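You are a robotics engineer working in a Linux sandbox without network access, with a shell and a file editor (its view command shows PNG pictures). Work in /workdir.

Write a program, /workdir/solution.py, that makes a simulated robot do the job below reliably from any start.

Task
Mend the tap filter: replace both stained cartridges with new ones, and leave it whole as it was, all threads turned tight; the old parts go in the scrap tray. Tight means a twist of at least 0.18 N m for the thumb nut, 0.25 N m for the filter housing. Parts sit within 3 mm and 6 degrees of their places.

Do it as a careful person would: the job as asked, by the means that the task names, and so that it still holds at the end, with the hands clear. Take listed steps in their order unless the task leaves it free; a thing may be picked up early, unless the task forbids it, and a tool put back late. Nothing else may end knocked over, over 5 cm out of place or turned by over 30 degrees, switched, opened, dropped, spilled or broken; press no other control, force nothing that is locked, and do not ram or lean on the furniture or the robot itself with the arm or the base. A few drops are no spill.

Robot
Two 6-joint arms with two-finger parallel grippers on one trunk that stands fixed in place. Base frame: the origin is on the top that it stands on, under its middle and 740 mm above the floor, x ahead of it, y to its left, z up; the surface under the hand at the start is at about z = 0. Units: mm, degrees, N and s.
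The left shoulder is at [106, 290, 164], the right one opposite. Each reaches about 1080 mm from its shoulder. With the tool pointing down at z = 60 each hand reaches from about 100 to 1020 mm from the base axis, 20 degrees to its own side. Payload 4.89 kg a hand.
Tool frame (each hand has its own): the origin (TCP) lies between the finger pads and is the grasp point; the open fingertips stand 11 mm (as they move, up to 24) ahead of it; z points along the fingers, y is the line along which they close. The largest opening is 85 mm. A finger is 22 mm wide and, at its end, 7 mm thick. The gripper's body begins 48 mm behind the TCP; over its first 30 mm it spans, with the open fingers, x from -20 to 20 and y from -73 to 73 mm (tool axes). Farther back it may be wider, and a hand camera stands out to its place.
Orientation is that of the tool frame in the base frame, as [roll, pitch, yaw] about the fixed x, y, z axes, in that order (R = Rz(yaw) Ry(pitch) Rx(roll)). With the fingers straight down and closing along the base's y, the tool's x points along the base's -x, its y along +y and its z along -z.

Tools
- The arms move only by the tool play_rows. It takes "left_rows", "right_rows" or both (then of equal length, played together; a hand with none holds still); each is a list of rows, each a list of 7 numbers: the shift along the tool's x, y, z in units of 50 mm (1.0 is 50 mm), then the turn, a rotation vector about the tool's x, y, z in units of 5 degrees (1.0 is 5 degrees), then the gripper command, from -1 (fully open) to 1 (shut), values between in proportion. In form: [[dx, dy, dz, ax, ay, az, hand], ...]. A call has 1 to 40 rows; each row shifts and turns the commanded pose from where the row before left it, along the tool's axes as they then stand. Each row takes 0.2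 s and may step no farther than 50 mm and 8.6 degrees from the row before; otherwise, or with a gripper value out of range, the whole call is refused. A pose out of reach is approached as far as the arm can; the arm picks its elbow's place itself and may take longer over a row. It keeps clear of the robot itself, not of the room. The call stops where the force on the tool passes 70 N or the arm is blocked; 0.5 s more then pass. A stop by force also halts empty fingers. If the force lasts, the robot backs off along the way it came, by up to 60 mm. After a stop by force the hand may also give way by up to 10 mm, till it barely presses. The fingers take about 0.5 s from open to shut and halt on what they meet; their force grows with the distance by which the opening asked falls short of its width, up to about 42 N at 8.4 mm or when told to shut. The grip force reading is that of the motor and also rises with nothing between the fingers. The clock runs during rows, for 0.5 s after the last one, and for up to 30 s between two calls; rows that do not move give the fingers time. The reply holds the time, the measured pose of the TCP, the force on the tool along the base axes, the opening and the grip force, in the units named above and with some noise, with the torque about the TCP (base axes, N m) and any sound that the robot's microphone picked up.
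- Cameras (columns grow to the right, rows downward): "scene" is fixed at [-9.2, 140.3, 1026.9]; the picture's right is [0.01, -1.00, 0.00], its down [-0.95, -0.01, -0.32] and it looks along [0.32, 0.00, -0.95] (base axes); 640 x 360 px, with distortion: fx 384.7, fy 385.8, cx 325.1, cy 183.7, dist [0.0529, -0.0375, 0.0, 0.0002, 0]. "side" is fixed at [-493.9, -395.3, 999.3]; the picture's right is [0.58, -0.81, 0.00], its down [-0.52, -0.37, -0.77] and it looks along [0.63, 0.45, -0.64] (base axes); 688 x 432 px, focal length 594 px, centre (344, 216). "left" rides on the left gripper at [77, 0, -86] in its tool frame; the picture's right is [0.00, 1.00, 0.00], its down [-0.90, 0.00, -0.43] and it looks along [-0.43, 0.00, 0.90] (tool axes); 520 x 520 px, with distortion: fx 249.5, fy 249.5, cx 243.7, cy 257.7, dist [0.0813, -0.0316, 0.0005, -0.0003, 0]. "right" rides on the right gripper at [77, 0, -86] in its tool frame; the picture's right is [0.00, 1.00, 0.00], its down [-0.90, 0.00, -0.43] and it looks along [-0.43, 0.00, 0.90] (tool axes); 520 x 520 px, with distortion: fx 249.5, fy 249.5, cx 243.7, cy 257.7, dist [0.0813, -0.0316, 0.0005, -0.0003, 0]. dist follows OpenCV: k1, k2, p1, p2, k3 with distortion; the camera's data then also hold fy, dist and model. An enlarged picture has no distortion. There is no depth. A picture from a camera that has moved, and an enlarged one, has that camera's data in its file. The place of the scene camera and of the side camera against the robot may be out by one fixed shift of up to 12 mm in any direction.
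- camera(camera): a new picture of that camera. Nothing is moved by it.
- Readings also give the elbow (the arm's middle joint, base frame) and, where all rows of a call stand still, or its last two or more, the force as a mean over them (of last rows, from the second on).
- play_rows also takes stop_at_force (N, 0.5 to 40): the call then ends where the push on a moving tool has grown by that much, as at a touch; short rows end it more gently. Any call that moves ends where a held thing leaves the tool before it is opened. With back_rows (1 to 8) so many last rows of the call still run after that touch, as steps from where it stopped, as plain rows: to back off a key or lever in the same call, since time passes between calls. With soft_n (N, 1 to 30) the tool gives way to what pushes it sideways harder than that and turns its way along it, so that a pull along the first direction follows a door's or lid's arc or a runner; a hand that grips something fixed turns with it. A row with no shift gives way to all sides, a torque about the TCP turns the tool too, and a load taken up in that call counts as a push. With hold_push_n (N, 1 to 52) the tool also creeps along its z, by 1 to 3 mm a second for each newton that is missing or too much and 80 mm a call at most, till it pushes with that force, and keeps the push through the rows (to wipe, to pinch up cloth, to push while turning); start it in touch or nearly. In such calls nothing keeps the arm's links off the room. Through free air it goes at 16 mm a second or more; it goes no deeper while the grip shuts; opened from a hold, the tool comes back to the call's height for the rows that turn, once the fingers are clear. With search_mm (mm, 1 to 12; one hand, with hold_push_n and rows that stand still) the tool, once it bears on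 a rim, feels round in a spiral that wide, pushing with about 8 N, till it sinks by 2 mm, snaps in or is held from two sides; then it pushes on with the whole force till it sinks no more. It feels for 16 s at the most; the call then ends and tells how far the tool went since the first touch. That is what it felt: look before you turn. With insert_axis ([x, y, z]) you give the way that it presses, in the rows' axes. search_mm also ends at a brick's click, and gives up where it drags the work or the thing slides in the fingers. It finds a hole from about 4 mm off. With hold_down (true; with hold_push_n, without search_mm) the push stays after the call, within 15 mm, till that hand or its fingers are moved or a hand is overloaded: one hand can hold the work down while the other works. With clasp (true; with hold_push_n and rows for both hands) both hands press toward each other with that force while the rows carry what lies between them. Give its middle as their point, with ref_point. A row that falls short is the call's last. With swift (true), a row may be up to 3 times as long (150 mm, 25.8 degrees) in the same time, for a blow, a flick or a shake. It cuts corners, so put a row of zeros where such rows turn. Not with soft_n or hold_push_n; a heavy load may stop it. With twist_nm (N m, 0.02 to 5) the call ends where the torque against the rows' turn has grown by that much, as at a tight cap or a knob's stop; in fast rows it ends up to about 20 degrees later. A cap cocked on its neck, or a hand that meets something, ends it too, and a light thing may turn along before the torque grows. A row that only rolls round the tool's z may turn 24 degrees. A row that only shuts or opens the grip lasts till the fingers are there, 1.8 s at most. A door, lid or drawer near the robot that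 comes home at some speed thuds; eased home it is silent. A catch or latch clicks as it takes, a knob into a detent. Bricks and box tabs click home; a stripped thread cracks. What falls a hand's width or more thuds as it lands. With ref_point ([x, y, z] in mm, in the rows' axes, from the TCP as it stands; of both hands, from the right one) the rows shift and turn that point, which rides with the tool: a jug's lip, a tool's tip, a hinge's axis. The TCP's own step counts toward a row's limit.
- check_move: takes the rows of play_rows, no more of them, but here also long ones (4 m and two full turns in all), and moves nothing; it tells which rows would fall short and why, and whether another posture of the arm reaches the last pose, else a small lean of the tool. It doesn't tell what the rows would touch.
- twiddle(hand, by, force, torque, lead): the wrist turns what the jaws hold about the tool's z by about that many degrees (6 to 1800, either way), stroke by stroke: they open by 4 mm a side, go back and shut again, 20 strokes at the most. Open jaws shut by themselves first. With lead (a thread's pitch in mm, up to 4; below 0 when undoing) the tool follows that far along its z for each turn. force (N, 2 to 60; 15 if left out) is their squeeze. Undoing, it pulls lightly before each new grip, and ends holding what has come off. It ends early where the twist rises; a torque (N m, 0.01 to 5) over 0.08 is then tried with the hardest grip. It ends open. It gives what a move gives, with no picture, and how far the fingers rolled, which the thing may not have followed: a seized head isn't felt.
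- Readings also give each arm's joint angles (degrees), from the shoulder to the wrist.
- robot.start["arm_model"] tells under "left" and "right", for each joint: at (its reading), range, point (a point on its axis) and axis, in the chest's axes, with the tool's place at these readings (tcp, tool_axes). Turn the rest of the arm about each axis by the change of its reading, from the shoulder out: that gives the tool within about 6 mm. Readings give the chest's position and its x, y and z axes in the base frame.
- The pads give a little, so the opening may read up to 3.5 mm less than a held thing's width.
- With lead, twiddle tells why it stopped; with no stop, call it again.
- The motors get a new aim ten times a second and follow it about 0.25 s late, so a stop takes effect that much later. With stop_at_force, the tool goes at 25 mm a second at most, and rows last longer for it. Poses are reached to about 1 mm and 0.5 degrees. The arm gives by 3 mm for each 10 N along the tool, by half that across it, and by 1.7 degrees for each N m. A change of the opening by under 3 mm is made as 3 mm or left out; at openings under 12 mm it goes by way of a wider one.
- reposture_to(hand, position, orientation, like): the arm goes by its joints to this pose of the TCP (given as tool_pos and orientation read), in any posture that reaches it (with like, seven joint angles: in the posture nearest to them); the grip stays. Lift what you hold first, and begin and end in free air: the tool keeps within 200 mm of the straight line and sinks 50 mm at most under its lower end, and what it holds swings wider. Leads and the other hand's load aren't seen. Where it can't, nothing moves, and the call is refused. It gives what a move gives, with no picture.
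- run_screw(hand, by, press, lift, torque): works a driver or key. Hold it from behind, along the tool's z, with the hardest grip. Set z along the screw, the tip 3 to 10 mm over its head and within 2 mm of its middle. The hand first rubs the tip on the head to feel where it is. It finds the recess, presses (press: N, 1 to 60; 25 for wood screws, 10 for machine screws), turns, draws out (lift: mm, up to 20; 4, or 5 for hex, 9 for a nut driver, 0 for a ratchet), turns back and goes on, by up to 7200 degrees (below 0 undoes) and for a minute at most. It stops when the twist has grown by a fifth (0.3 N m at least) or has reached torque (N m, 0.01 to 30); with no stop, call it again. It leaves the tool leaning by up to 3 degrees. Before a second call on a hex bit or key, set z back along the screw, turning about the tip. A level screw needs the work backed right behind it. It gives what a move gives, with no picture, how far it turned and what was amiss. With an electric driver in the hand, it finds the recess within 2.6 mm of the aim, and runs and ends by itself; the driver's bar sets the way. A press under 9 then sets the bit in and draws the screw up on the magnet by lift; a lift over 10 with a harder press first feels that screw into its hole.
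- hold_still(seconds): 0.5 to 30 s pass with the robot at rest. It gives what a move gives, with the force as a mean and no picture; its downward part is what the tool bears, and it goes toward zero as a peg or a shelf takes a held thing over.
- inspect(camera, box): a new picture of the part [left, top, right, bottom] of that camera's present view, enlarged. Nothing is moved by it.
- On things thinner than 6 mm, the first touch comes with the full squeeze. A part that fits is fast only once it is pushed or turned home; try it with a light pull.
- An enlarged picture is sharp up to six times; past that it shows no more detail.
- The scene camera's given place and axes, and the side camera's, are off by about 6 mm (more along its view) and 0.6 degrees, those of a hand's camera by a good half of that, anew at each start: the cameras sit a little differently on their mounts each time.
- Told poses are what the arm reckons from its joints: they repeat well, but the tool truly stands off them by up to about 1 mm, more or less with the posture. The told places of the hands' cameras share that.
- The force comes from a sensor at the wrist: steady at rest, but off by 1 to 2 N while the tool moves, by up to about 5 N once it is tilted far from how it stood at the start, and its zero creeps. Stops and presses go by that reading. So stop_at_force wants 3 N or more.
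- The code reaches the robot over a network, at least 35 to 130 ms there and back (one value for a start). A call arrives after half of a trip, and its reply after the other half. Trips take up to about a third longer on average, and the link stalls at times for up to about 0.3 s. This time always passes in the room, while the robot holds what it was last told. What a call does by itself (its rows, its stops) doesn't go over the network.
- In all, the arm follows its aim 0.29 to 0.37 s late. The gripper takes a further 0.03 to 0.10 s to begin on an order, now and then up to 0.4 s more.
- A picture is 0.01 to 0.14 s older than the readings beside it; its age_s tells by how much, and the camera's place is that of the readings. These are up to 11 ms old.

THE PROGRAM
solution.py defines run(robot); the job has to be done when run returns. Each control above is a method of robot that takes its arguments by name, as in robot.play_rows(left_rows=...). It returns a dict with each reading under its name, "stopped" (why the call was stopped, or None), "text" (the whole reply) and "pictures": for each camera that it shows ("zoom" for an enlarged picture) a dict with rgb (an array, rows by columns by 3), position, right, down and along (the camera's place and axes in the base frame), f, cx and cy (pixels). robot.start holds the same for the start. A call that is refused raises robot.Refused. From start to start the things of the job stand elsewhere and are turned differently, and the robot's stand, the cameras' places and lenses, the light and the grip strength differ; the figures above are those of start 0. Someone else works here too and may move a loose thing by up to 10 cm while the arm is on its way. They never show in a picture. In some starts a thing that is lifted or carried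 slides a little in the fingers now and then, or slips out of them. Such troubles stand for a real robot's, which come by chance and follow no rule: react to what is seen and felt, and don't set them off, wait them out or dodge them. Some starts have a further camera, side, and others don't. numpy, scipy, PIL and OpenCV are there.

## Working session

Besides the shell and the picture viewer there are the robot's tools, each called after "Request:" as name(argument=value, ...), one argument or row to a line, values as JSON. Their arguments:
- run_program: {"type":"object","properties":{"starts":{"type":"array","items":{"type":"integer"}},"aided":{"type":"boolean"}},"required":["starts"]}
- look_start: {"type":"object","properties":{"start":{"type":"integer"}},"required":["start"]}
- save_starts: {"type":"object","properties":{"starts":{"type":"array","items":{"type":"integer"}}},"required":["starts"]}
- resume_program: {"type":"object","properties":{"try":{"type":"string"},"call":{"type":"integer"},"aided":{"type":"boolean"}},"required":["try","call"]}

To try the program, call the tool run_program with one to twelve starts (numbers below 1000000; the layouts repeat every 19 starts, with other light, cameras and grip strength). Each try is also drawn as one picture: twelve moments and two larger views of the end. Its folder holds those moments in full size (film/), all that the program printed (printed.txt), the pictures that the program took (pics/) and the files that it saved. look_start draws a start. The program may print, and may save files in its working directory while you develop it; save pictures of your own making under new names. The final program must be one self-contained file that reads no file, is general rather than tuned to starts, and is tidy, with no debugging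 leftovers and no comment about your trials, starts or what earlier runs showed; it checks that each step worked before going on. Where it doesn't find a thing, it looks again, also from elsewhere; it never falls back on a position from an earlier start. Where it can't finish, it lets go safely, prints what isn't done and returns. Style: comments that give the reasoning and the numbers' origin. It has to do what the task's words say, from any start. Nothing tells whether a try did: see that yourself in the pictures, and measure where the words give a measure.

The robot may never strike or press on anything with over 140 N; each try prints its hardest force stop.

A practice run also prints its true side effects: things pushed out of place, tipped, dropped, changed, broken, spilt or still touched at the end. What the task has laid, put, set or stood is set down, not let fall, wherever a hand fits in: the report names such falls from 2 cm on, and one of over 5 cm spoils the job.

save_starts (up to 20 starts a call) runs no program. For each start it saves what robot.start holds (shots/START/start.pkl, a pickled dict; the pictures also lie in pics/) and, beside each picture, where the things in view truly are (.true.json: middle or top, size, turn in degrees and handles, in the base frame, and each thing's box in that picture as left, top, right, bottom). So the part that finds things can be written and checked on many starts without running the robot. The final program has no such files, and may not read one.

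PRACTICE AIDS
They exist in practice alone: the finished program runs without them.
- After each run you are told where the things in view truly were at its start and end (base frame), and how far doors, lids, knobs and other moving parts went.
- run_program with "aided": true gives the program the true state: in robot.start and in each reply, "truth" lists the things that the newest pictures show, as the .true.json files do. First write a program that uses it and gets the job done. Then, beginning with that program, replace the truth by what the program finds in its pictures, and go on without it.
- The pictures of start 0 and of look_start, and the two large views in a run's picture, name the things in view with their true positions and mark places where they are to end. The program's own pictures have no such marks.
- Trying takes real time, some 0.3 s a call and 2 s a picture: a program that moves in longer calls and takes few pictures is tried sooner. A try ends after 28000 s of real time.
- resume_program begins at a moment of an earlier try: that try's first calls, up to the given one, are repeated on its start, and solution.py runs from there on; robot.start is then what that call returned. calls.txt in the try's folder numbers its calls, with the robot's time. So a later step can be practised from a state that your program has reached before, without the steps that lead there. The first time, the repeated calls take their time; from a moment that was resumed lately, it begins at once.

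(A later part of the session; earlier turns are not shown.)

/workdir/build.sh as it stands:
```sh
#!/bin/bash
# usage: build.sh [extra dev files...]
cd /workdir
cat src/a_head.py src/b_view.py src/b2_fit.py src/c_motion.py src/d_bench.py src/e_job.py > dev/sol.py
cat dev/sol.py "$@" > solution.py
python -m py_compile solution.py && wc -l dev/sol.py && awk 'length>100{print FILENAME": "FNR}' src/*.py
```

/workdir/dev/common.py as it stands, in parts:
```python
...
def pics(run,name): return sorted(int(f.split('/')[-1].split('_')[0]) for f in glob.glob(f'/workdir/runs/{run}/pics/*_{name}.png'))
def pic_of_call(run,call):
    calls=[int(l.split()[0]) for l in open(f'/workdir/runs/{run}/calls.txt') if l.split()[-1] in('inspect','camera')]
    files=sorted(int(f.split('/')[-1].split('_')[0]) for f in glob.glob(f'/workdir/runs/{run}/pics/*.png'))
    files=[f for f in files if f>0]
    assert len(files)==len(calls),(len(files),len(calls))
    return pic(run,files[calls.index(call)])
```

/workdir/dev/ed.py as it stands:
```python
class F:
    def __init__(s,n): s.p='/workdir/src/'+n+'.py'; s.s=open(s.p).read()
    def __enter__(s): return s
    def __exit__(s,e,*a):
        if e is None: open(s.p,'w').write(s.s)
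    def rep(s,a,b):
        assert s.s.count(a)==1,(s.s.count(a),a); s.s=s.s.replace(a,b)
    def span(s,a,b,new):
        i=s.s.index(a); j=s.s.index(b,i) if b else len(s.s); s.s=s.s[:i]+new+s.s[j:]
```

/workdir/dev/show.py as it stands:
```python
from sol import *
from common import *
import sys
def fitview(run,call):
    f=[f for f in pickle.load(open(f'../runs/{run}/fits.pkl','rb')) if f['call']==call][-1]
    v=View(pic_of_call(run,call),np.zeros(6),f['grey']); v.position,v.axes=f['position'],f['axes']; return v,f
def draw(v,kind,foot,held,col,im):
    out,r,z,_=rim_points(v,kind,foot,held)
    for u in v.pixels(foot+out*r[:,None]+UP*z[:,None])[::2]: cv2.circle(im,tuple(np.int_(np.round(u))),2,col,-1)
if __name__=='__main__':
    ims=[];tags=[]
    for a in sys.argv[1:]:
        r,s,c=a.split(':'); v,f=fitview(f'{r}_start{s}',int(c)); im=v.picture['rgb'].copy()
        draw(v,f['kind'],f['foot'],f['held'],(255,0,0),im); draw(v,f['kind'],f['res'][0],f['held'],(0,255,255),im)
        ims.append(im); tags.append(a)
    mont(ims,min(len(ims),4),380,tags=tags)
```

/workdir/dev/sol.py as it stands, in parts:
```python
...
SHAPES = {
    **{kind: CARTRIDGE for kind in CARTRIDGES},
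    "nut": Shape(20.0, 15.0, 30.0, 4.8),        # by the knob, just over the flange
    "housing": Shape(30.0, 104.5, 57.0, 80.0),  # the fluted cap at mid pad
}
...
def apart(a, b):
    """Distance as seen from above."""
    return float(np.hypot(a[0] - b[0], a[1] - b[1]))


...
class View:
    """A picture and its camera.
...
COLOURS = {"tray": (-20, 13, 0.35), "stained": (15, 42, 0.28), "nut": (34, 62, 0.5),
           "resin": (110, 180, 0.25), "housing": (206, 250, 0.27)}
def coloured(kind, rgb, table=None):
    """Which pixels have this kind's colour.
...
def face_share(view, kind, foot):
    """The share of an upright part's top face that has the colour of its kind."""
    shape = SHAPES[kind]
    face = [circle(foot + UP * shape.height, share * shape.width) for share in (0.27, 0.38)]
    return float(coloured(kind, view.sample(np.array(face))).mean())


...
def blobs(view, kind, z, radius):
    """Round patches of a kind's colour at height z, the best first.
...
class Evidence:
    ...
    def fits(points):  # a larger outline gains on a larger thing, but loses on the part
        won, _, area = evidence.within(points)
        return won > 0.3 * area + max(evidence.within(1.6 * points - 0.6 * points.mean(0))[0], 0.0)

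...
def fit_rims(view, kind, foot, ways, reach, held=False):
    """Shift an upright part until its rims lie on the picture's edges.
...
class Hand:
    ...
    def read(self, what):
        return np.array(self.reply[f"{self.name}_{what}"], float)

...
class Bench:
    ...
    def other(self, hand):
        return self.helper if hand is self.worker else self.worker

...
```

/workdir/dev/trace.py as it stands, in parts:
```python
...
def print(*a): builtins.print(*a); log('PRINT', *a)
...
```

```bash
cd /workdir/dev && cat > t36.py <<'EOF'
from sol import *
import pickle
rows=pickle.load(open('faces.pkl','rb'))
np.set_printoptions(precision=2,suppress=True)
for k in SHAPES:
    R=[r for r in rows if r['kind']==k]
    hsv=np.array([np.median(cv2.cvtColor(r['rgb'],cv2.COLOR_RGB2HSV).reshape(-1,3),0) for r in R])
    sh=np.array([coloured(k,r['rgb']).mean() for r in R])
    print(k,len(R))
    for i,n in enumerate('HSV'): print('  ',n,np.percentile(hsv[:,i],[0,0.5,2,10,50,90,98,99.5,100]))
    for i in np.argsort(sh)[:6]:
        if sh[i]<0.95: print('    ',R[i]['run'],R[i]['call'],'share %.2f q %.2f'%(sh[i],R[i]['q']),hsv[i],R[i]['held'],R[i]['far'])
EOF
python t36.py
```

```text
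stained 282
   H [27.66 27.76 27.89 28.2  29.14 30.12 30.62 30.8  30.84]
   S [0.45 0.46 0.46 0.47 0.52 0.56 0.58 0.58 0.59]
   V [0.64 0.68 0.73 0.87 1.1  1.24 1.32 1.36 1.46]
     022_start151 168 share 0.90 q 0.81 [28.73  0.49  1.25] False False
     017_start131 165 share 0.90 q 0.84 [28.78  0.49  1.09] False False
     022_start157 161 share 0.90 q 0.82 [28.83  0.48  1.19] False False
     021_start145 168 share 0.92 q 0.74 [28.88  0.47  1.1 ] False False
     022_start151 173 share 0.92 q 0.84 [29.03  0.5   1.14] False False
     021_start145 164 share 0.92 q 0.75 [29.02  0.47  1.08] False False
resin 326
   H [133.42 133.99 134.51 135.4  137.41 140.24 140.86 141.03 141.07]
   S [0.26 0.28 0.3  0.32 0.39 0.55 0.57 0.57 0.58]
   V [0.59 0.63 0.66 0.75 1.08 1.28 1.36 1.43 1.46]
     022_start156 291 share 0.62 q 0.86 [133.42   0.26   1.15] True False
     016_start23 292 share 0.71 q 0.77 [133.93   0.26   1.17] True False
     022_start158 309 share 0.73 q 0.86 [136.13   0.29   0.82] True False
     017_start136 304 share 0.77 q 0.89 [134.4    0.3    1.07] True False
     016_start23 299 share 0.81 q 0.91 [134.94   0.31   1.  ] True False
     017_start19 380 share 0.81 q 0.90 [135.67   0.3    1.01] True False
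carbon 331
   H [ 16.29  22.62  30.91  48.77 304.69 337.58 344.79 347.54 348.93]
   S [0.02 0.03 0.03 0.03 0.04 0.06 0.07 0.08 0.08]
   V [0.22 0.24 0.26 0.3  0.53 0.74 0.83 0.86 0.89]
     016_start19 266 share 0.79 q 0.63 [37.41  0.05  0.83] False False
     022_start162 277 share 0.81 q 0.76 [315.73   0.04   0.4 ] False False
     021_start150 194 share 0.81 q 0.78 [333.08   0.04   0.68] False False
     022_start153 292 share 0.81 q 0.76 [131.59   0.04   0.38] False False
     021_start147 191 share 0.81 q 0.79 [321.61   0.04   0.53] False False
     021_start144 189 share 0.81 q 0.76 [321.2    0.04   0.64] False False
new 472
   H [28.34 28.81 29.47 30.94 33.94 39.08 44.35 45.62 47.2 ]
   S [0.04 0.06 0.07 0.08 0.09 0.1  0.13 0.14 0.15]
   V [0.61 0.63 0.69 0.97 1.44 1.82 1.99 2.06 2.16]
     016_start34 274 share 0.73 q 0.71 [37.05  0.1   0.89] True False
     021_start148 295 share 0.75 q 0.74 [39.22  0.11  0.87] True False
     016_start34 271 share 0.85 q 0.81 [36.89  0.1   1.22] False False
     021_start148 292 share 0.85 q 0.83 [36.98  0.11  1.09] False False
     021_start150 297 share 0.88 q 0.76 [31.62  0.08  1.64] False False
     021_start146 303 share 0.88 q 0.86 [36.97  0.09  1.28] False False
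nut 349
   H [38.85 38.96 39.21 40.17 42.02 44.04 44.45 44.64 45.18]
   S [0.49 0.5  0.51 0.56 0.67 0.8  0.82 0.82 0.82]
   V [0.81 0.83 0.92 1.1  1.61 1.9  2.03 2.12 2.26]
     022_start156 343 share 0.44 q 0.70 [38.99  0.49  1.44] True False
     022_start156 319 share 0.46 q 0.70 [39.02  0.5   1.27] True False
     016_start23 342 share 0.52 q 0.77 [39.61  0.5   1.4 ] True False
     017_start19 401 share 0.54 q 0.77 [39.34  0.5   1.37] True False
     016_start19 384 share 0.54 q 0.78 [39.08  0.51  1.42] True False
     016_start23 317 share 0.54 q 0.78 [39.51  0.51  1.37] True False
housing 968
   H [  0.     0.     0.     0.   216.58 217.39 221.68 222.31 223.  ]
   S [0.   0.   0.   0.   0.65 0.69 0.7  0.7  0.71]
   V [0.   0.   0.   0.   1.06 1.38 1.5  1.55 1.66]
     022_start161 48 share 0.00 q 0.99 [0. 0. 0.] False False
     016_start22 48 share 0.00 q 0.87 [0. 0. 0.] False False
     016_start22 48 share 0.00 q 1.00 [0. 0. 0.] False False
     022_start155 45 share 0.00 q 0.99 [0. 0. 0.] False False
     017_start132 45 share 0.00 q 0.94 [0. 0. 0.] False False
     017_start133 48 share 0.00 q 0.87 [0. 0. 0.] False False
```

```bash
cd /workdir/dev && cat > t37.py <<'EOF'
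import sol
from show import *
import glob,os
old=dict(sol.COLOURS); new=dict(old,nut=(34,62,0.36),resin=(110,180,0.15))
ch=0;n=0
for d in sorted(glob.glob('../runs/01[67]*')+glob.glob('../runs/02[12]*'))[::2]:
    run=os.path.basename(d)
    try: fits=pickle.load(open(d+'/fits.pkl','rb'))
    except Exception as e: continue
    for f in fits:
        if f['kind'] not in('nut','resin'): continue
        pic=pic_of_call(run,f['call'])
        v=View(pic,np.zeros(6),f['grey']); v.position,v.axes=f['position'],f['axes']
        res=[]
        for C in (old,new):
            sol.COLOURS.update(C)
            p,q=fit_rims(v,f['kind'],f['foot'],f['ways'],f['reach'],f['held']); res.append((p,q,face_share(v,f['kind'],p)))
        ok=[r[1]>0.45 and r[2]>0.5 for r in res]; n+=1
        if ok[0]!=ok[1] or (ok[0] and (np.linalg.norm(res[0][0]-res[1][0])>0.1 or abs(res[0][1]-res[1][1])>0.05)):
            print(run,f['call'],f['kind'],ok,np.round(res[1][0]-res[0][0],2),np.round([res[0][1],res[1][1],res[0][2],res[1][2]],2))
print(n)
EOF
time python t37.py
```

```text
016_start19 384 nut [True, True] [-0.2   0.1  -0.27] [0.78 0.77 0.54 1.  ]
016_start23 317 nut [True, True] [ 0.21 -0.05  0.25] [0.78 0.81 0.54 1.  ]
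016_start23 325 nut [True, True] [ 0.18 -0.03  0.  ] [0.83 0.74 1.   1.  ]
016_start23 332 nut [True, True] [ 0.11 -0.04  0.  ] [0.84 0.8  1.   1.  ]
016_start28 329 nut [True, True] [ 0.06 -0.03  0.  ] [0.72 0.67 1.   1.  ]
016_start28 339 nut [True, True] [ 0.17 -0.04  0.23] [0.79 0.77 0.6  1.  ]
022_start159 141 nut [True, True] [ 0.08 -0.07  0.  ] [0.8  0.78 1.   1.  ]
311
real	0m15.042s
user	0m14.057s
sys	0m1.376s
```

```bash
cd /workdir/dev && cat > t38.py <<'EOF'
import sol
from show import *
import glob,os,collections
old=dict(sol.COLOURS); new=dict(old,nut=(34,62,0.38),resin=(110,180,0.16))
st=collections.Counter()
for d in sorted(glob.glob('../runs/01[67]*')+glob.glob('../runs/02[12]*')):
    run=os.path.basename(d)
    try: fits=pickle.load(open(d+'/fits.pkl','rb'))
    except Exception as e: continue
    if fits[0]['position'][2]<900: continue
    txt=open(d+'/out.txt').read(); w='left' if 'unscrew  left' in txt else 'right'
    for cam,grey in (('scene',fits[0]['grey']),(w,fits[-1]['grey'])):
      for n in pics(run,cam)[4::3]:
        v=View(pic(run,n),np.zeros(6),grey)
        for k in('nut','resin'):
            places=[f['res'][0] for f in fits if f['kind']==k and f['res'][1]>0.6 and f['res'][0][2]<10]
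            if not places: continue
            r=[]
            for C in (old,new):
                sol.COLOURS.update(C); b=blobs(v,k,places[0][2]+SHAPES[k].height,SHAPES[k].radius)
                r.append((next((i for i,p in enumerate(b) if min(apart(p,q) for q in places)<22),None),len(b)))
            st[k,cam=='scene',r[0][0],r[1][0]]+=1; st[k,'n_old']+=r[0][1]; st[k,'n_new']+=r[1][1]
for k in sorted(st,key=str): print(k,st[k])
EOF
time python t38.py
```

```text
('nut', 'n_new') 1916
('nut', 'n_old') 731
('nut', False, 0, 0) 19
('nut', False, None, None) 184
('nut', True, 0, 0) 80
('nut', True, 0, 4) 1
('nut', True, 0, None) 2
('nut', True, 1, 5) 1
('nut', True, 1, None) 1
('nut', True, None, None) 123
('resin', 'n_new') 717
('resin', 'n_old') 490
('resin', False, 0, 0) 15
('resin', False, None, 0) 1
('resin', False, None, None) 187
('resin', True, 0, 0) 66
('resin', True, 0, None) 2
('resin', True, 1, 0) 1
('resin', True, None, None) 139
real	1m19.101s
user	1m5.384s
sys	0m18.536s
```

```bash
cd /workdir/dev && cp sol.py sol_prev.py && cat > /tmp/e3.py <<'EOF'
from ed import F
with F('b_view') as f:
    f.rep("""# Hue range and least saturation of the coloured things, with room for sheen and shade.
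""","""# Hue range and least saturation of the coloured things, with room for the light's cast.
""")
    f.rep('''    White and black count against table, the brightness around them. Without that
    they may have any that deep shade gives the one and sheen the other.
    """''','''    In a search, white and black count against table, the brightness around them.
    Without that the test allows for the deep shade and the sheen under a hand.
    """''')
    f.rep("(0.35, 0.95) if","(0.35, 1.08) if")
    f.rep("""    low, high, least = COLOURS[kind]
""","""    low, high, least = COLOURS[kind]
    if table is None and kind in ("nut", "resin"):  # glossy: sheen halves their saturation
        least *= 0.65
""")
EOF
PYTHONPATH=. python /tmp/e3.py; cd ..; ./build.sh dev/trace.py; cd dev; cat > t37.py <<'EOF'
import sol, sol_prev
from show import *
import glob,os
n=0
for d in sorted(glob.glob('../runs/01[67]*')+glob.glob('../runs/02[12]*')):
    run=os.path.basename(d)
    try: fits=pickle.load(open(d+'/fits.pkl','rb'))
    except Exception as e: continue
    for f in fits:
        if f['kind'] not in('nut','resin','carbon'): continue
        pic=pic_of_call(run,f['call'])
        v=View(pic,np.zeros(6),f['grey']); v.position,v.axes=f['position'],f['axes']
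        res=[]
        for m in (sol_prev,sol):
            p,q=m.fit_rims(v,f['kind'],f['foot'],f['ways'],f['reach'],f['held']); res.append((p,q,m.face_share(v,f['kind'],p)))
        ok=[r[1]>0.45 and r[2]>0.5 for r in res]; n+=1
        if ok[0]!=ok[1] or (ok[0] and (np.linalg.norm(res[0][0]-res[1][0])>0.3 or abs(res[0][1]-res[1][1])>0.1)):
            print(run,f['call'],f['kind'],ok,np.round(res[1][0]-res[0][0],2),np.round([res[0][1],res[1][1],res[0][2],res[1][2]],2))
print(n)
EOF
time python t37.py
```

```text
1658 dev/sol.py
016_start19 384 nut [True, True] [-0.2   0.1  -0.27] [0.78 0.77 0.54 1.  ]
016_start23 317 nut [True, True] [ 0.21 -0.05  0.25] [0.78 0.81 0.54 1.  ]
017_start133 534 nut [True, True] [ 0.19 -0.2   0.32] [0.77 0.77 1.   1.  ]
017_start133 584 nut [True, True] [-0.2   0.21 -0.32] [0.72 0.76 1.   1.  ]
017_start137 344 nut [True, True] [0.41 0.04 0.49] [0.75 0.74 0.58 1.  ]
017_start19 401 nut [True, True] [ 0.25 -0.11  0.35] [0.77 0.76 0.54 1.  ]
022_start156 291 resin [True, True] [-0.14  0.04  0.  ] [0.86 0.75 0.62 1.  ]
022_start156 319 nut [False, True] [ 0. -0. -0.] [0.72 0.71 0.48 1.  ]
022_start156 343 nut [False, True] [-0.  0.  0.] [0.7  0.73 0.44 1.  ]
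1088
real	0m57.175s
user	0m52.926s
sys	0m4.842s
```

```bash
cd /workdir/dev && cat > /tmp/e4.py <<'EOF'
from ed import F
with F('e_job') as f:
    f.rep("""            if not spares:
                break
        self.to_do.pop(0)
""","""            if not spares:
                break
        else:
            self.to_do.append("find and replace both stained cartridges")
        self.to_do.pop(0)
""")
    f.rep("""        print("The filter is mended, and the old cartridges lie in the tray.")
    except Exception as trouble:  # whatever it is, the hands have to let go safely
        print(f"Stopped: {trouble}. Not done: {'; '.join(mender.to_do)}.")
""","""    except Exception as trouble:  # whatever it is, the hands have to let go safely
        print(f"Stopped: {trouble}.")
""")
    f.rep("""        print(f"The hands could not be cleared: {trouble}.")
""","""        print(f"The hands could not be cleared: {trouble}.")
    if mender.to_do:
        print(f"Not done: {'; '.join(mender.to_do)}.")
    else:
        print("The filter is mended, and the old cartridges lie in the tray.")
""")
EOF
PYTHONPATH=. python /tmp/e4.py; cd ..; ./build.sh; grep -n twiddle runs/022_start151/calls.txt; tail -12 runs/022_start151/calls.txt
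cat > solution.py <<'EOF'
import numpy as np
def run(robot):
    s=robot.start
    h=min(('left','right'),key=lambda h:s[h+'_tool_pos'][2])
    def go(rows,**k):
        r=robot.play_rows(**{h+'_rows':rows},**k); return r
    r=go([[0,0,0,0,0,0,-0.6]]*3); print('open',r[h+'_wrist_torque'],r[h+'_tool_pos'],r[h+'_joint angles'])
    r=go([[0,0,0,0,0,0,1]]*5); print('shut',r[h+'_wrist_torque'],r[h+'_grip_width'])
    out=[]
    for i in range(26):
        r=go([[0,0,0,0,0,-0.04 if i<16 else -0.6,1]]+[[0,0,0,0,0,0,1]]*2); out.append((r[h+'_orientation'][2],r[h+'_wrist_torque'][2]))
    print(out)
EOF
```

```text
1663 dev/sol.py
366:366 621.3 s twiddle
408:408 715.4 s twiddle
406 688.3 s play_rows
407 689.3 s play_rows
408 715.4 s twiddle
409 716.5 s play_rows
410 718.5 s play_rows
411 718.6 s inspect
412 718.7 s check_move
413 723.5 s play_rows
414 724.6 s play_rows
415 724.6 s camera
416 726.1 s play_rows
417 727.2 s play_rows
```

Request:
resume_program(
  try="022_start151",
  call=408,
)

```text
start 151: the program ran to its end; ended at 753 s after 28 calls; force stops 0; side effects: wf bowl is still touched; picture: runs/023_start151/film.png
truly, at the start (base frame, mm): bowl seal middle [259.0, 99.0, 35.0], turned -102.0 degrees; sediment cartridge middle [98.0, -39.0, 5.0], turned 87.0 degrees; carbon cartridge middle [259.0, 99.0, 72.0], turned -102.0 degrees; sediment cartridge middle [102.0, -169.0, 5.0], turned 19.0 degrees; resin cartridge middle [259.0, 99.0, 106.0], turned -102.0 degrees; filter housing middle [259.0, 99.0, 89.0], turned -102.0 degrees; stained cartridge middle [259.0, 99.0, 55.0], turned -102.0 degrees; stained cartridge middle [259.0, 99.0, 89.0], turned -102.0 degrees; scrap top [304.0, -118.0, 1.0], turned -109.0 degrees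; leaflet middle [609.0, 113.0, 129.0], turned -115.0 degrees; scrap tray middle [304.0, -118.0, 11.0], turned -109.0 degrees
truly, at the end (base frame, mm): bowl seal middle [259.0, 99.0, 35.0], turned -102.0 degrees; sediment cartridge middle [259.0, 99.0, 89.0], turned 86.0 degrees; carbon cartridge middle [259.0, 99.0, 72.0], turned -92.0 degrees; sediment cartridge middle [259.0, 98.0, 55.0], turned 19.0 degrees; resin cartridge middle [258.0, 99.0, 106.0], turned -101.0 degrees; filter housing middle [259.0, 99.0, 89.0], turned 67.0 degrees; stained cartridge middle [315.0, -91.0, 9.0], turned -132.0 degrees; stained cartridge middle [292.0, -143.0, 9.0], turned 168.0 degrees; scrap top [304.0, -118.0, 1.0], turned -109.0 degrees; scrap tray middle [304.0, -118.0, 11.0], turned -109.0 degrees; leaflet middle [609.0, 113.0, 129.0], turned -115.0 degrees
open [-0.07, 0.06, 0.0] [259.2, 99.6, 136.6] [55.0, 13.8, 0.0, 106.7, 120.7, 89.8, -15.1]
shut [-0.3, -0.48, 0.08] 56.8
[(-109.8, -0.29), (-109.5, 0.15), (-109.3, -0.38), (-109.2, -0.22), (-108.9, 0.1), (-108.7, -0.32), (-108.6, -0.22), (-108.3, -0.33), (-108.1, 0.16), (-108.0, 0.42), (-107.6, 0.12), (-107.4, -0.25), (-107.3, 0.0), (-106.8, -0.16), (-106.6, -0.21), (-106.5, -0.16), (-104.3, -0.14), (-101.4, -0.74), (-99.1, -0.91), (-95.9, -0.68), (-92.8, -0.6), (-89.3, -0.43), (-85.8, -0.43), (-83.2, -0.31), (-80.1, 0.01), (-77.8, -0.72)]
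```

```bash
cd /workdir; grep -h HEARD runs/01[5-7]*/out.txt runs/02[12]*/out.txt | awk '{$1="";print}' | sort | uniq -c
cat > solution.py <<'EOF'
import numpy as np
def run(robot):
    s=robot.start
    h=min(('left','right'),key=lambda h:s[h+'_tool_pos'][2])
    def go(rows,**k):
        r=robot.play_rows(**{h+'_rows':rows},**k); return r
    r=go([[0,0,0,0,0,0,1]]*5); print('shut',r[h+'_wrist_torque'],r[h+'_grip_width'],r[h+'_force'])
    out=[]
    for i in range(30):
        r=go([[0,0,0,0,0,-0.2 if i<10 else -1,1]]+[[0,0,0,0,0,0,1]]*6); out.append((r[h+'_orientation'][2],r[h+'_wrist_torque'][2]))
    print(out)
    robot.camera(camera='scene')
EOF
```

```text
      1  HEARD heard: thud
```

Request:
resume_program(
  try="022_start151",
  call=408,
)

```text
start 151: the program ran to its end; ended at 779 s after 32 calls; force stops 0; side effects: wf bowl is still touched; picture: runs/024_start151/film.png
truly, at the start (base frame, mm): bowl seal middle [259.0, 99.0, 35.0], turned -102.0 degrees; sediment cartridge middle [98.0, -39.0, 5.0], turned 87.0 degrees; carbon cartridge middle [259.0, 99.0, 72.0], turned -102.0 degrees; sediment cartridge middle [102.0, -169.0, 5.0], turned 19.0 degrees; resin cartridge middle [259.0, 99.0, 106.0], turned -102.0 degrees; filter housing middle [259.0, 99.0, 89.0], turned -102.0 degrees; stained cartridge middle [259.0, 99.0, 55.0], turned -102.0 degrees; stained cartridge middle [259.0, 99.0, 89.0], turned -102.0 degrees; scrap top [304.0, -118.0, 1.0], turned -109.0 degrees; leaflet middle [609.0, 113.0, 129.0], turned -115.0 degrees; scrap tray middle [304.0, -118.0, 11.0], turned -109.0 degrees
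truly, at the end (base frame, mm): bowl seal middle [259.0, 99.0, 35.0], turned -102.0 degrees; sediment cartridge middle [259.0, 99.0, 89.0], turned 86.0 degrees; carbon cartridge middle [259.0, 99.0, 72.0], turned -92.0 degrees; sediment cartridge middle [259.0, 98.0, 55.0], turned 19.0 degrees; resin cartridge middle [258.0, 99.0, 106.0], turned -101.0 degrees; filter housing middle [259.0, 99.0, 89.0], turned 68.0 degrees; stained cartridge middle [315.0, -91.0, 9.0], turned -132.0 degrees; stained cartridge middle [292.0, -143.0, 9.0], turned 168.0 degrees; scrap top [304.0, -118.0, 1.0], turned -109.0 degrees; scrap tray middle [304.0, -118.0, 11.0], turned -109.0 degrees; leaflet middle [609.0, 113.0, 129.0], turned -115.0 degrees
shut [-0.05, 0.08, 0.39] 56.8 [0.0, 0.7, 0.4]
[(-109.0, 0.1), (-108.1, 0.05), (-107.1, 0.09), (-106.0, -0.28), (-104.9, 0.25), (-103.9, -0.26), (-103.0, -0.48), (-102.2, -0.22), (-101.2, -0.34), (-100.4, -0.3), (-95.5, -0.62), (-90.5, -0.31), (-84.9, 0.1), (-79.9, -0.44), (-76.0, -0.56), (-70.6, -0.45), (-65.3, -0.17), (-60.0, -0.03), (-55.5, -0.45), (-50.6, -0.55), (-45.5, -0.46), (-40.3, -0.22), (-35.1, -0.17), (-31.0, -0.61), (-25.7, -0.58), (-20.5, -0.15), (-14.9, -0.14), (-10.5, -0.24), (-5.9, -0.56), (-0.3, -0.37)]
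```

```bash
cd /workdir; for s in 151 152 153 154 157 160; do grep -h TEXT runs/022_start$s/out.txt | tail -1 | cut -c1-330; grep twiddle runs/022_start$s/calls.txt | tr '\n' ' '; echo; done
cat > solution.py <<'EOF'
import numpy as np
def run(robot):
    s=robot.start
    h=min(('left','right'),key=lambda h:s[h+'_tool_pos'][2])
    def go(rows,**k):
        r=robot.play_rows(**{h+'_rows':rows},**k); return r
    r=go([[0,0,0,0,0,0,1]]*5); print('shut',r[h+'_wrist_torque'],r[h+'_grip_width'],r[h+'_finger_force'])
    out=[]
    for i in range(24):
        r=go([[0,0,0,0,0,-0.1 if i<6 else -0.6,1]]); out.append((r[h+'_orientation'][2],r[h+'_wrist_torque'][2]))
    print(out, np.mean([o[1] for o in out[7:]]))
EOF
```

```text
  715.4    TEXT ['fingers rolled: 198.0', 'strokes: 4', 'stopped: the twist at the wrist rose to the torque asked for']
366 621.3 s twiddle 408 715.4 s twiddle 
  755.6    TEXT ['fingers rolled: 200.0', 'strokes: 4', 'stopped: the twist at the wrist rose to the torque asked for']
500 654.8 s twiddle 541 755.6 s twiddle 
  775.9    TEXT ['fingers rolled: 223.0', 'strokes: 4', 'stopped: the twist at the wrist rose to the torque asked for']
389 671.7 s twiddle 430 775.9 s twiddle 
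  720.1    TEXT ['fingers rolled: 197.0', 'strokes: 4', 'stopped: the twist at the wrist rose to the torque asked for']
353 622.5 s twiddle 392 720.1 s twiddle 
  715.8    TEXT ['fingers rolled: 199.0', 'strokes: 4', 'stopped: the twist at the wrist rose to the torque asked for']
358 616.7 s twiddle 400 715.8 s twiddle 
  722.4    TEXT ['fingers rolled: 198.0', 'strokes: 4', 'stopped: the twist at the wrist rose to the torque asked for']
363 622.2 s twiddle 404 722.4 s twiddle 
```

Request:
resume_program(
  try="022_start154",
  call=392,
)

```text
start 154: the program ran to its end; ended at 745 s after 25 calls; force stops 0; side effects: wf bowl is still touched; picture: runs/025_start154/film.png
truly, at the start (base frame, mm): sediment cartridge middle [134.0, 105.0, 4.0], turned -165.0 degrees; carbon cartridge middle [226.0, 141.0, 71.0], turned -78.0 degrees; sediment cartridge middle [180.0, -20.0, 4.0], turned 147.0 degrees; resin cartridge middle [226.0, 141.0, 105.0], turned -78.0 degrees; filter housing middle [226.0, 141.0, 87.0], turned -78.0 degrees; stained cartridge middle [226.0, 141.0, 54.0], turned -78.0 degrees; stained cartridge middle [226.0, 141.0, 88.0], turned -78.0 degrees; scrap top [326.0, -154.0, -1.0], turned -88.0 degrees; leaflet middle [545.0, 83.0, 128.0], turned -83.0 degrees; scrap tray middle [326.0, -154.0, 9.0], turned -88.0 degrees
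truly, at the end (base frame, mm): bowl seal middle [226.0, 141.0, 33.0], turned -78.0 degrees; sediment cartridge middle [226.0, 141.0, 54.0], turned -155.0 degrees; carbon cartridge middle [226.0, 140.0, 71.0], turned -79.0 degrees; sediment cartridge middle [226.0, 141.0, 88.0], turned 148.0 degrees; resin cartridge middle [226.0, 141.0, 105.0], turned -88.0 degrees; filter housing middle [226.0, 141.0, 88.0], turned 119.0 degrees; stained cartridge middle [326.0, -125.0, 8.0], turned -98.0 degrees; stained cartridge middle [326.0, -183.0, 8.0], turned -160.0 degrees; scrap top [326.0, -154.0, -1.0], turned -88.0 degrees; leaflet middle [545.0, 83.0, 128.0], turned -83.0 degrees; scrap tray middle [326.0, -154.0, 9.0], turned -88.0 degrees
shut [-0.05, 0.8, -0.18] 56.8 32.8
[(-103.7, -0.62), (-103.5, -0.81), (-103.1, -0.87), (-102.6, -0.64), (-102.1, -0.73), (-101.6, -0.38), (-99.1, -0.83), (-95.5, -0.72), (-92.4, -0.63), (-89.6, -0.52), (-87.1, -1.02), (-84.2, -1.11), (-80.4, -0.61), (-76.7, 0.03), (-73.6, -0.02), (-70.3, -0.01), (-67.7, 0.0), (-64.3, -0.04), (-61.6, -0.01), (-58.5, -0.01), (-55.5, -0.02), (-52.5, -0.01), (-49.3, -0.04), (-46.7, -0.03)] -0.2805882352941177
```

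Request:
resume_program(
  try="022_start160",
  call=404,
)

```text
start 160: the program ran to its end; ended at 747 s after 25 calls; force stops 0; side effects: wf bowl is still touched; picture: runs/026_start160/film.png
truly, at the start (base frame, mm): bowl seal middle [317.0, 44.0, 32.0], turned -97.0 degrees; sediment cartridge middle [96.0, -82.0, 2.0], turned 88.0 degrees; carbon cartridge middle [317.0, 44.0, 69.0], turned -97.0 degrees; sediment cartridge middle [258.0, -125.0, 2.0], turned 163.0 degrees; resin cartridge middle [317.0, 44.0, 103.0], turned -97.0 degrees; filter housing middle [317.0, 44.0, 86.0], turned -97.0 degrees; stained cartridge middle [317.0, 44.0, 52.0], turned -97.0 degrees; stained cartridge middle [317.0, 44.0, 86.0], turned -97.0 degrees; scrap top [374.0, -234.0, -2.0], turned -123.0 degrees; scrap tray middle [374.0, -234.0, 8.0], turned -123.0 degrees; leaflet middle [640.0, 143.0, 126.0], turned -107.0 degrees
truly, at the end (base frame, mm): bowl seal middle [317.0, 44.0, 32.0], turned -97.0 degrees; sediment cartridge middle [317.0, 43.0, 86.0], turned 88.0 degrees; carbon cartridge middle [317.0, 43.0, 69.0], turned -98.0 degrees; sediment cartridge middle [317.0, 44.0, 52.0], turned 164.0 degrees; resin cartridge middle [317.0, 44.0, 103.0], turned -107.0 degrees; filter housing middle [317.0, 44.0, 86.0], turned 93.0 degrees; stained cartridge middle [392.0, -211.0, 6.0], turned -127.0 degrees; stained cartridge middle [357.0, -257.0, 6.0], turned 163.0 degrees; scrap top [374.0, -234.0, -2.0], turned -123.0 degrees; scrap tray middle [374.0, -234.0, 8.0], turned -123.0 degrees; leaflet middle [640.0, 143.0, 126.0], turned -107.0 degrees
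shut [0.14, 0.63, -0.2] 56.0 20.8
[(-118.9, -0.11), (-118.7, -0.14), (-118.4, -0.58), (-117.8, -0.7), (-117.3, -0.57), (-116.9, -0.75), (-113.8, -0.6), (-110.6, -0.52), (-107.6, -0.47), (-104.6, -0.42), (-101.2, -0.29), (-98.6, -0.22), (-96.5, -0.83), (-92.9, -0.69), (-89.8, -0.57), (-86.8, -0.52), (-83.7, -0.43), (-80.7, -0.38), (-77.4, -0.19), (-74.9, -0.59), (-71.9, -0.71), (-68.9, -0.6), (-65.7, -0.54), (-62.9, -0.51)] -0.4988235294117647
```

```bash
cd /workdir; ./build.sh dev/trace.py; python - <<'EOF'
import glob,re
for d in sorted(glob.glob('runs/01[67]*')+glob.glob('runs/02[12]*')):
    L=open(d+'/out.txt').read().split('\n'); out=[]
    for i,l in enumerate(L):
        if ' unscrew ' in l:
            j=i+1; n=0; rng=''
            while j<len(L):
                if 'roll_range' in L[j]:
                    a=re.findall(r'\[(.*),(.*)\]',L[j])[0]; rng=round(float(a[1])-float(a[0]))
                if ' 7.00 6.00 ' in L[j]:
                    n+=1
                    if 'False' in L[j]: break
                if 'PRINT' in L[j]: break
                j+=1
            out.append(f"{l.split()[-1][0]}:{rng}x{n}")
    print(d[5:].replace('_start',':'),*out,end=' | ')
EOF
```

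```text
1663 dev/sol.py
016:19 h:330x1 n:330x1 | 016:20 h:330x1 n:330x1 | 016:21 | 016:22 h:330x1 n:330x1 | 016:23 h:330x1 n:330x1 | 016:24 h:330x1 n:330x1 | 016:26 h:330x1 n:330x1 | 016:27 h:330x1 n:330x1 | 016:28 h:330x1 n:330x1 | 016:29 h:330x1 n:330x1 | 016:34 h:330x1 n:330x1 | 016:6 h:330x1 n:330x1 | 017:130 h:330x1 n:330x1 | 017:131 h:330x1 n:330x1 | 017:132 h:330x1 n:330x1 | 017:133 h:330x1 n:330x1 | 017:134 h:330x1 n:330x1 | 017:135 h:330x1 n:330x1 | 017:136 h:330x1 n:330x1 | 017:137 h:330x1 n:330x1 | 017:138 h:330x1 n:330x1 | 017:19 h:330x1 n:330x1 | 017:20 h:330x1 n:330x1 | 017:21 h:330x1 n:330x1 | 021:139 h:330x1 n:330x1 | 021:140 h:330x1 n:330x1 | 021:141 h:330x1 n:330x1 | 021:142 h:330x1 n:330x1 | 021:143 h:330x1 n:330x1 | 021:144 h:330x1 n:330x1 | 021:145 h:330x1 n:330x1 | 021:146 h:330x1 n:330x1 | 021:147 h:330x1 n:330x1 | 021:148 h:330x1 n:330x1 | 021:149 h:330x1 n:330x1 | 021:150 h:330x1 n:330x1 | 022:151 h:330x1 n:330x1 | 022:152 h:330x1 n:330x1 | 022:153 h:330x1 n:330x1 | 022:154 h:330x1 n:330x1 | 022:155 h:330x1 n:330x1 | 022:156 h:330x1 n:330x1 | 022:157 h:330x1 n:330x1 | 022:158 h:330x1 n:330x1 | 022:159 h:330x1 n:330x1 | 022:160 h:330x1 n:330x1 | 022:161 h:330x1 n:330x1 | 022:162 h:330x1 n:330x1 | 
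```

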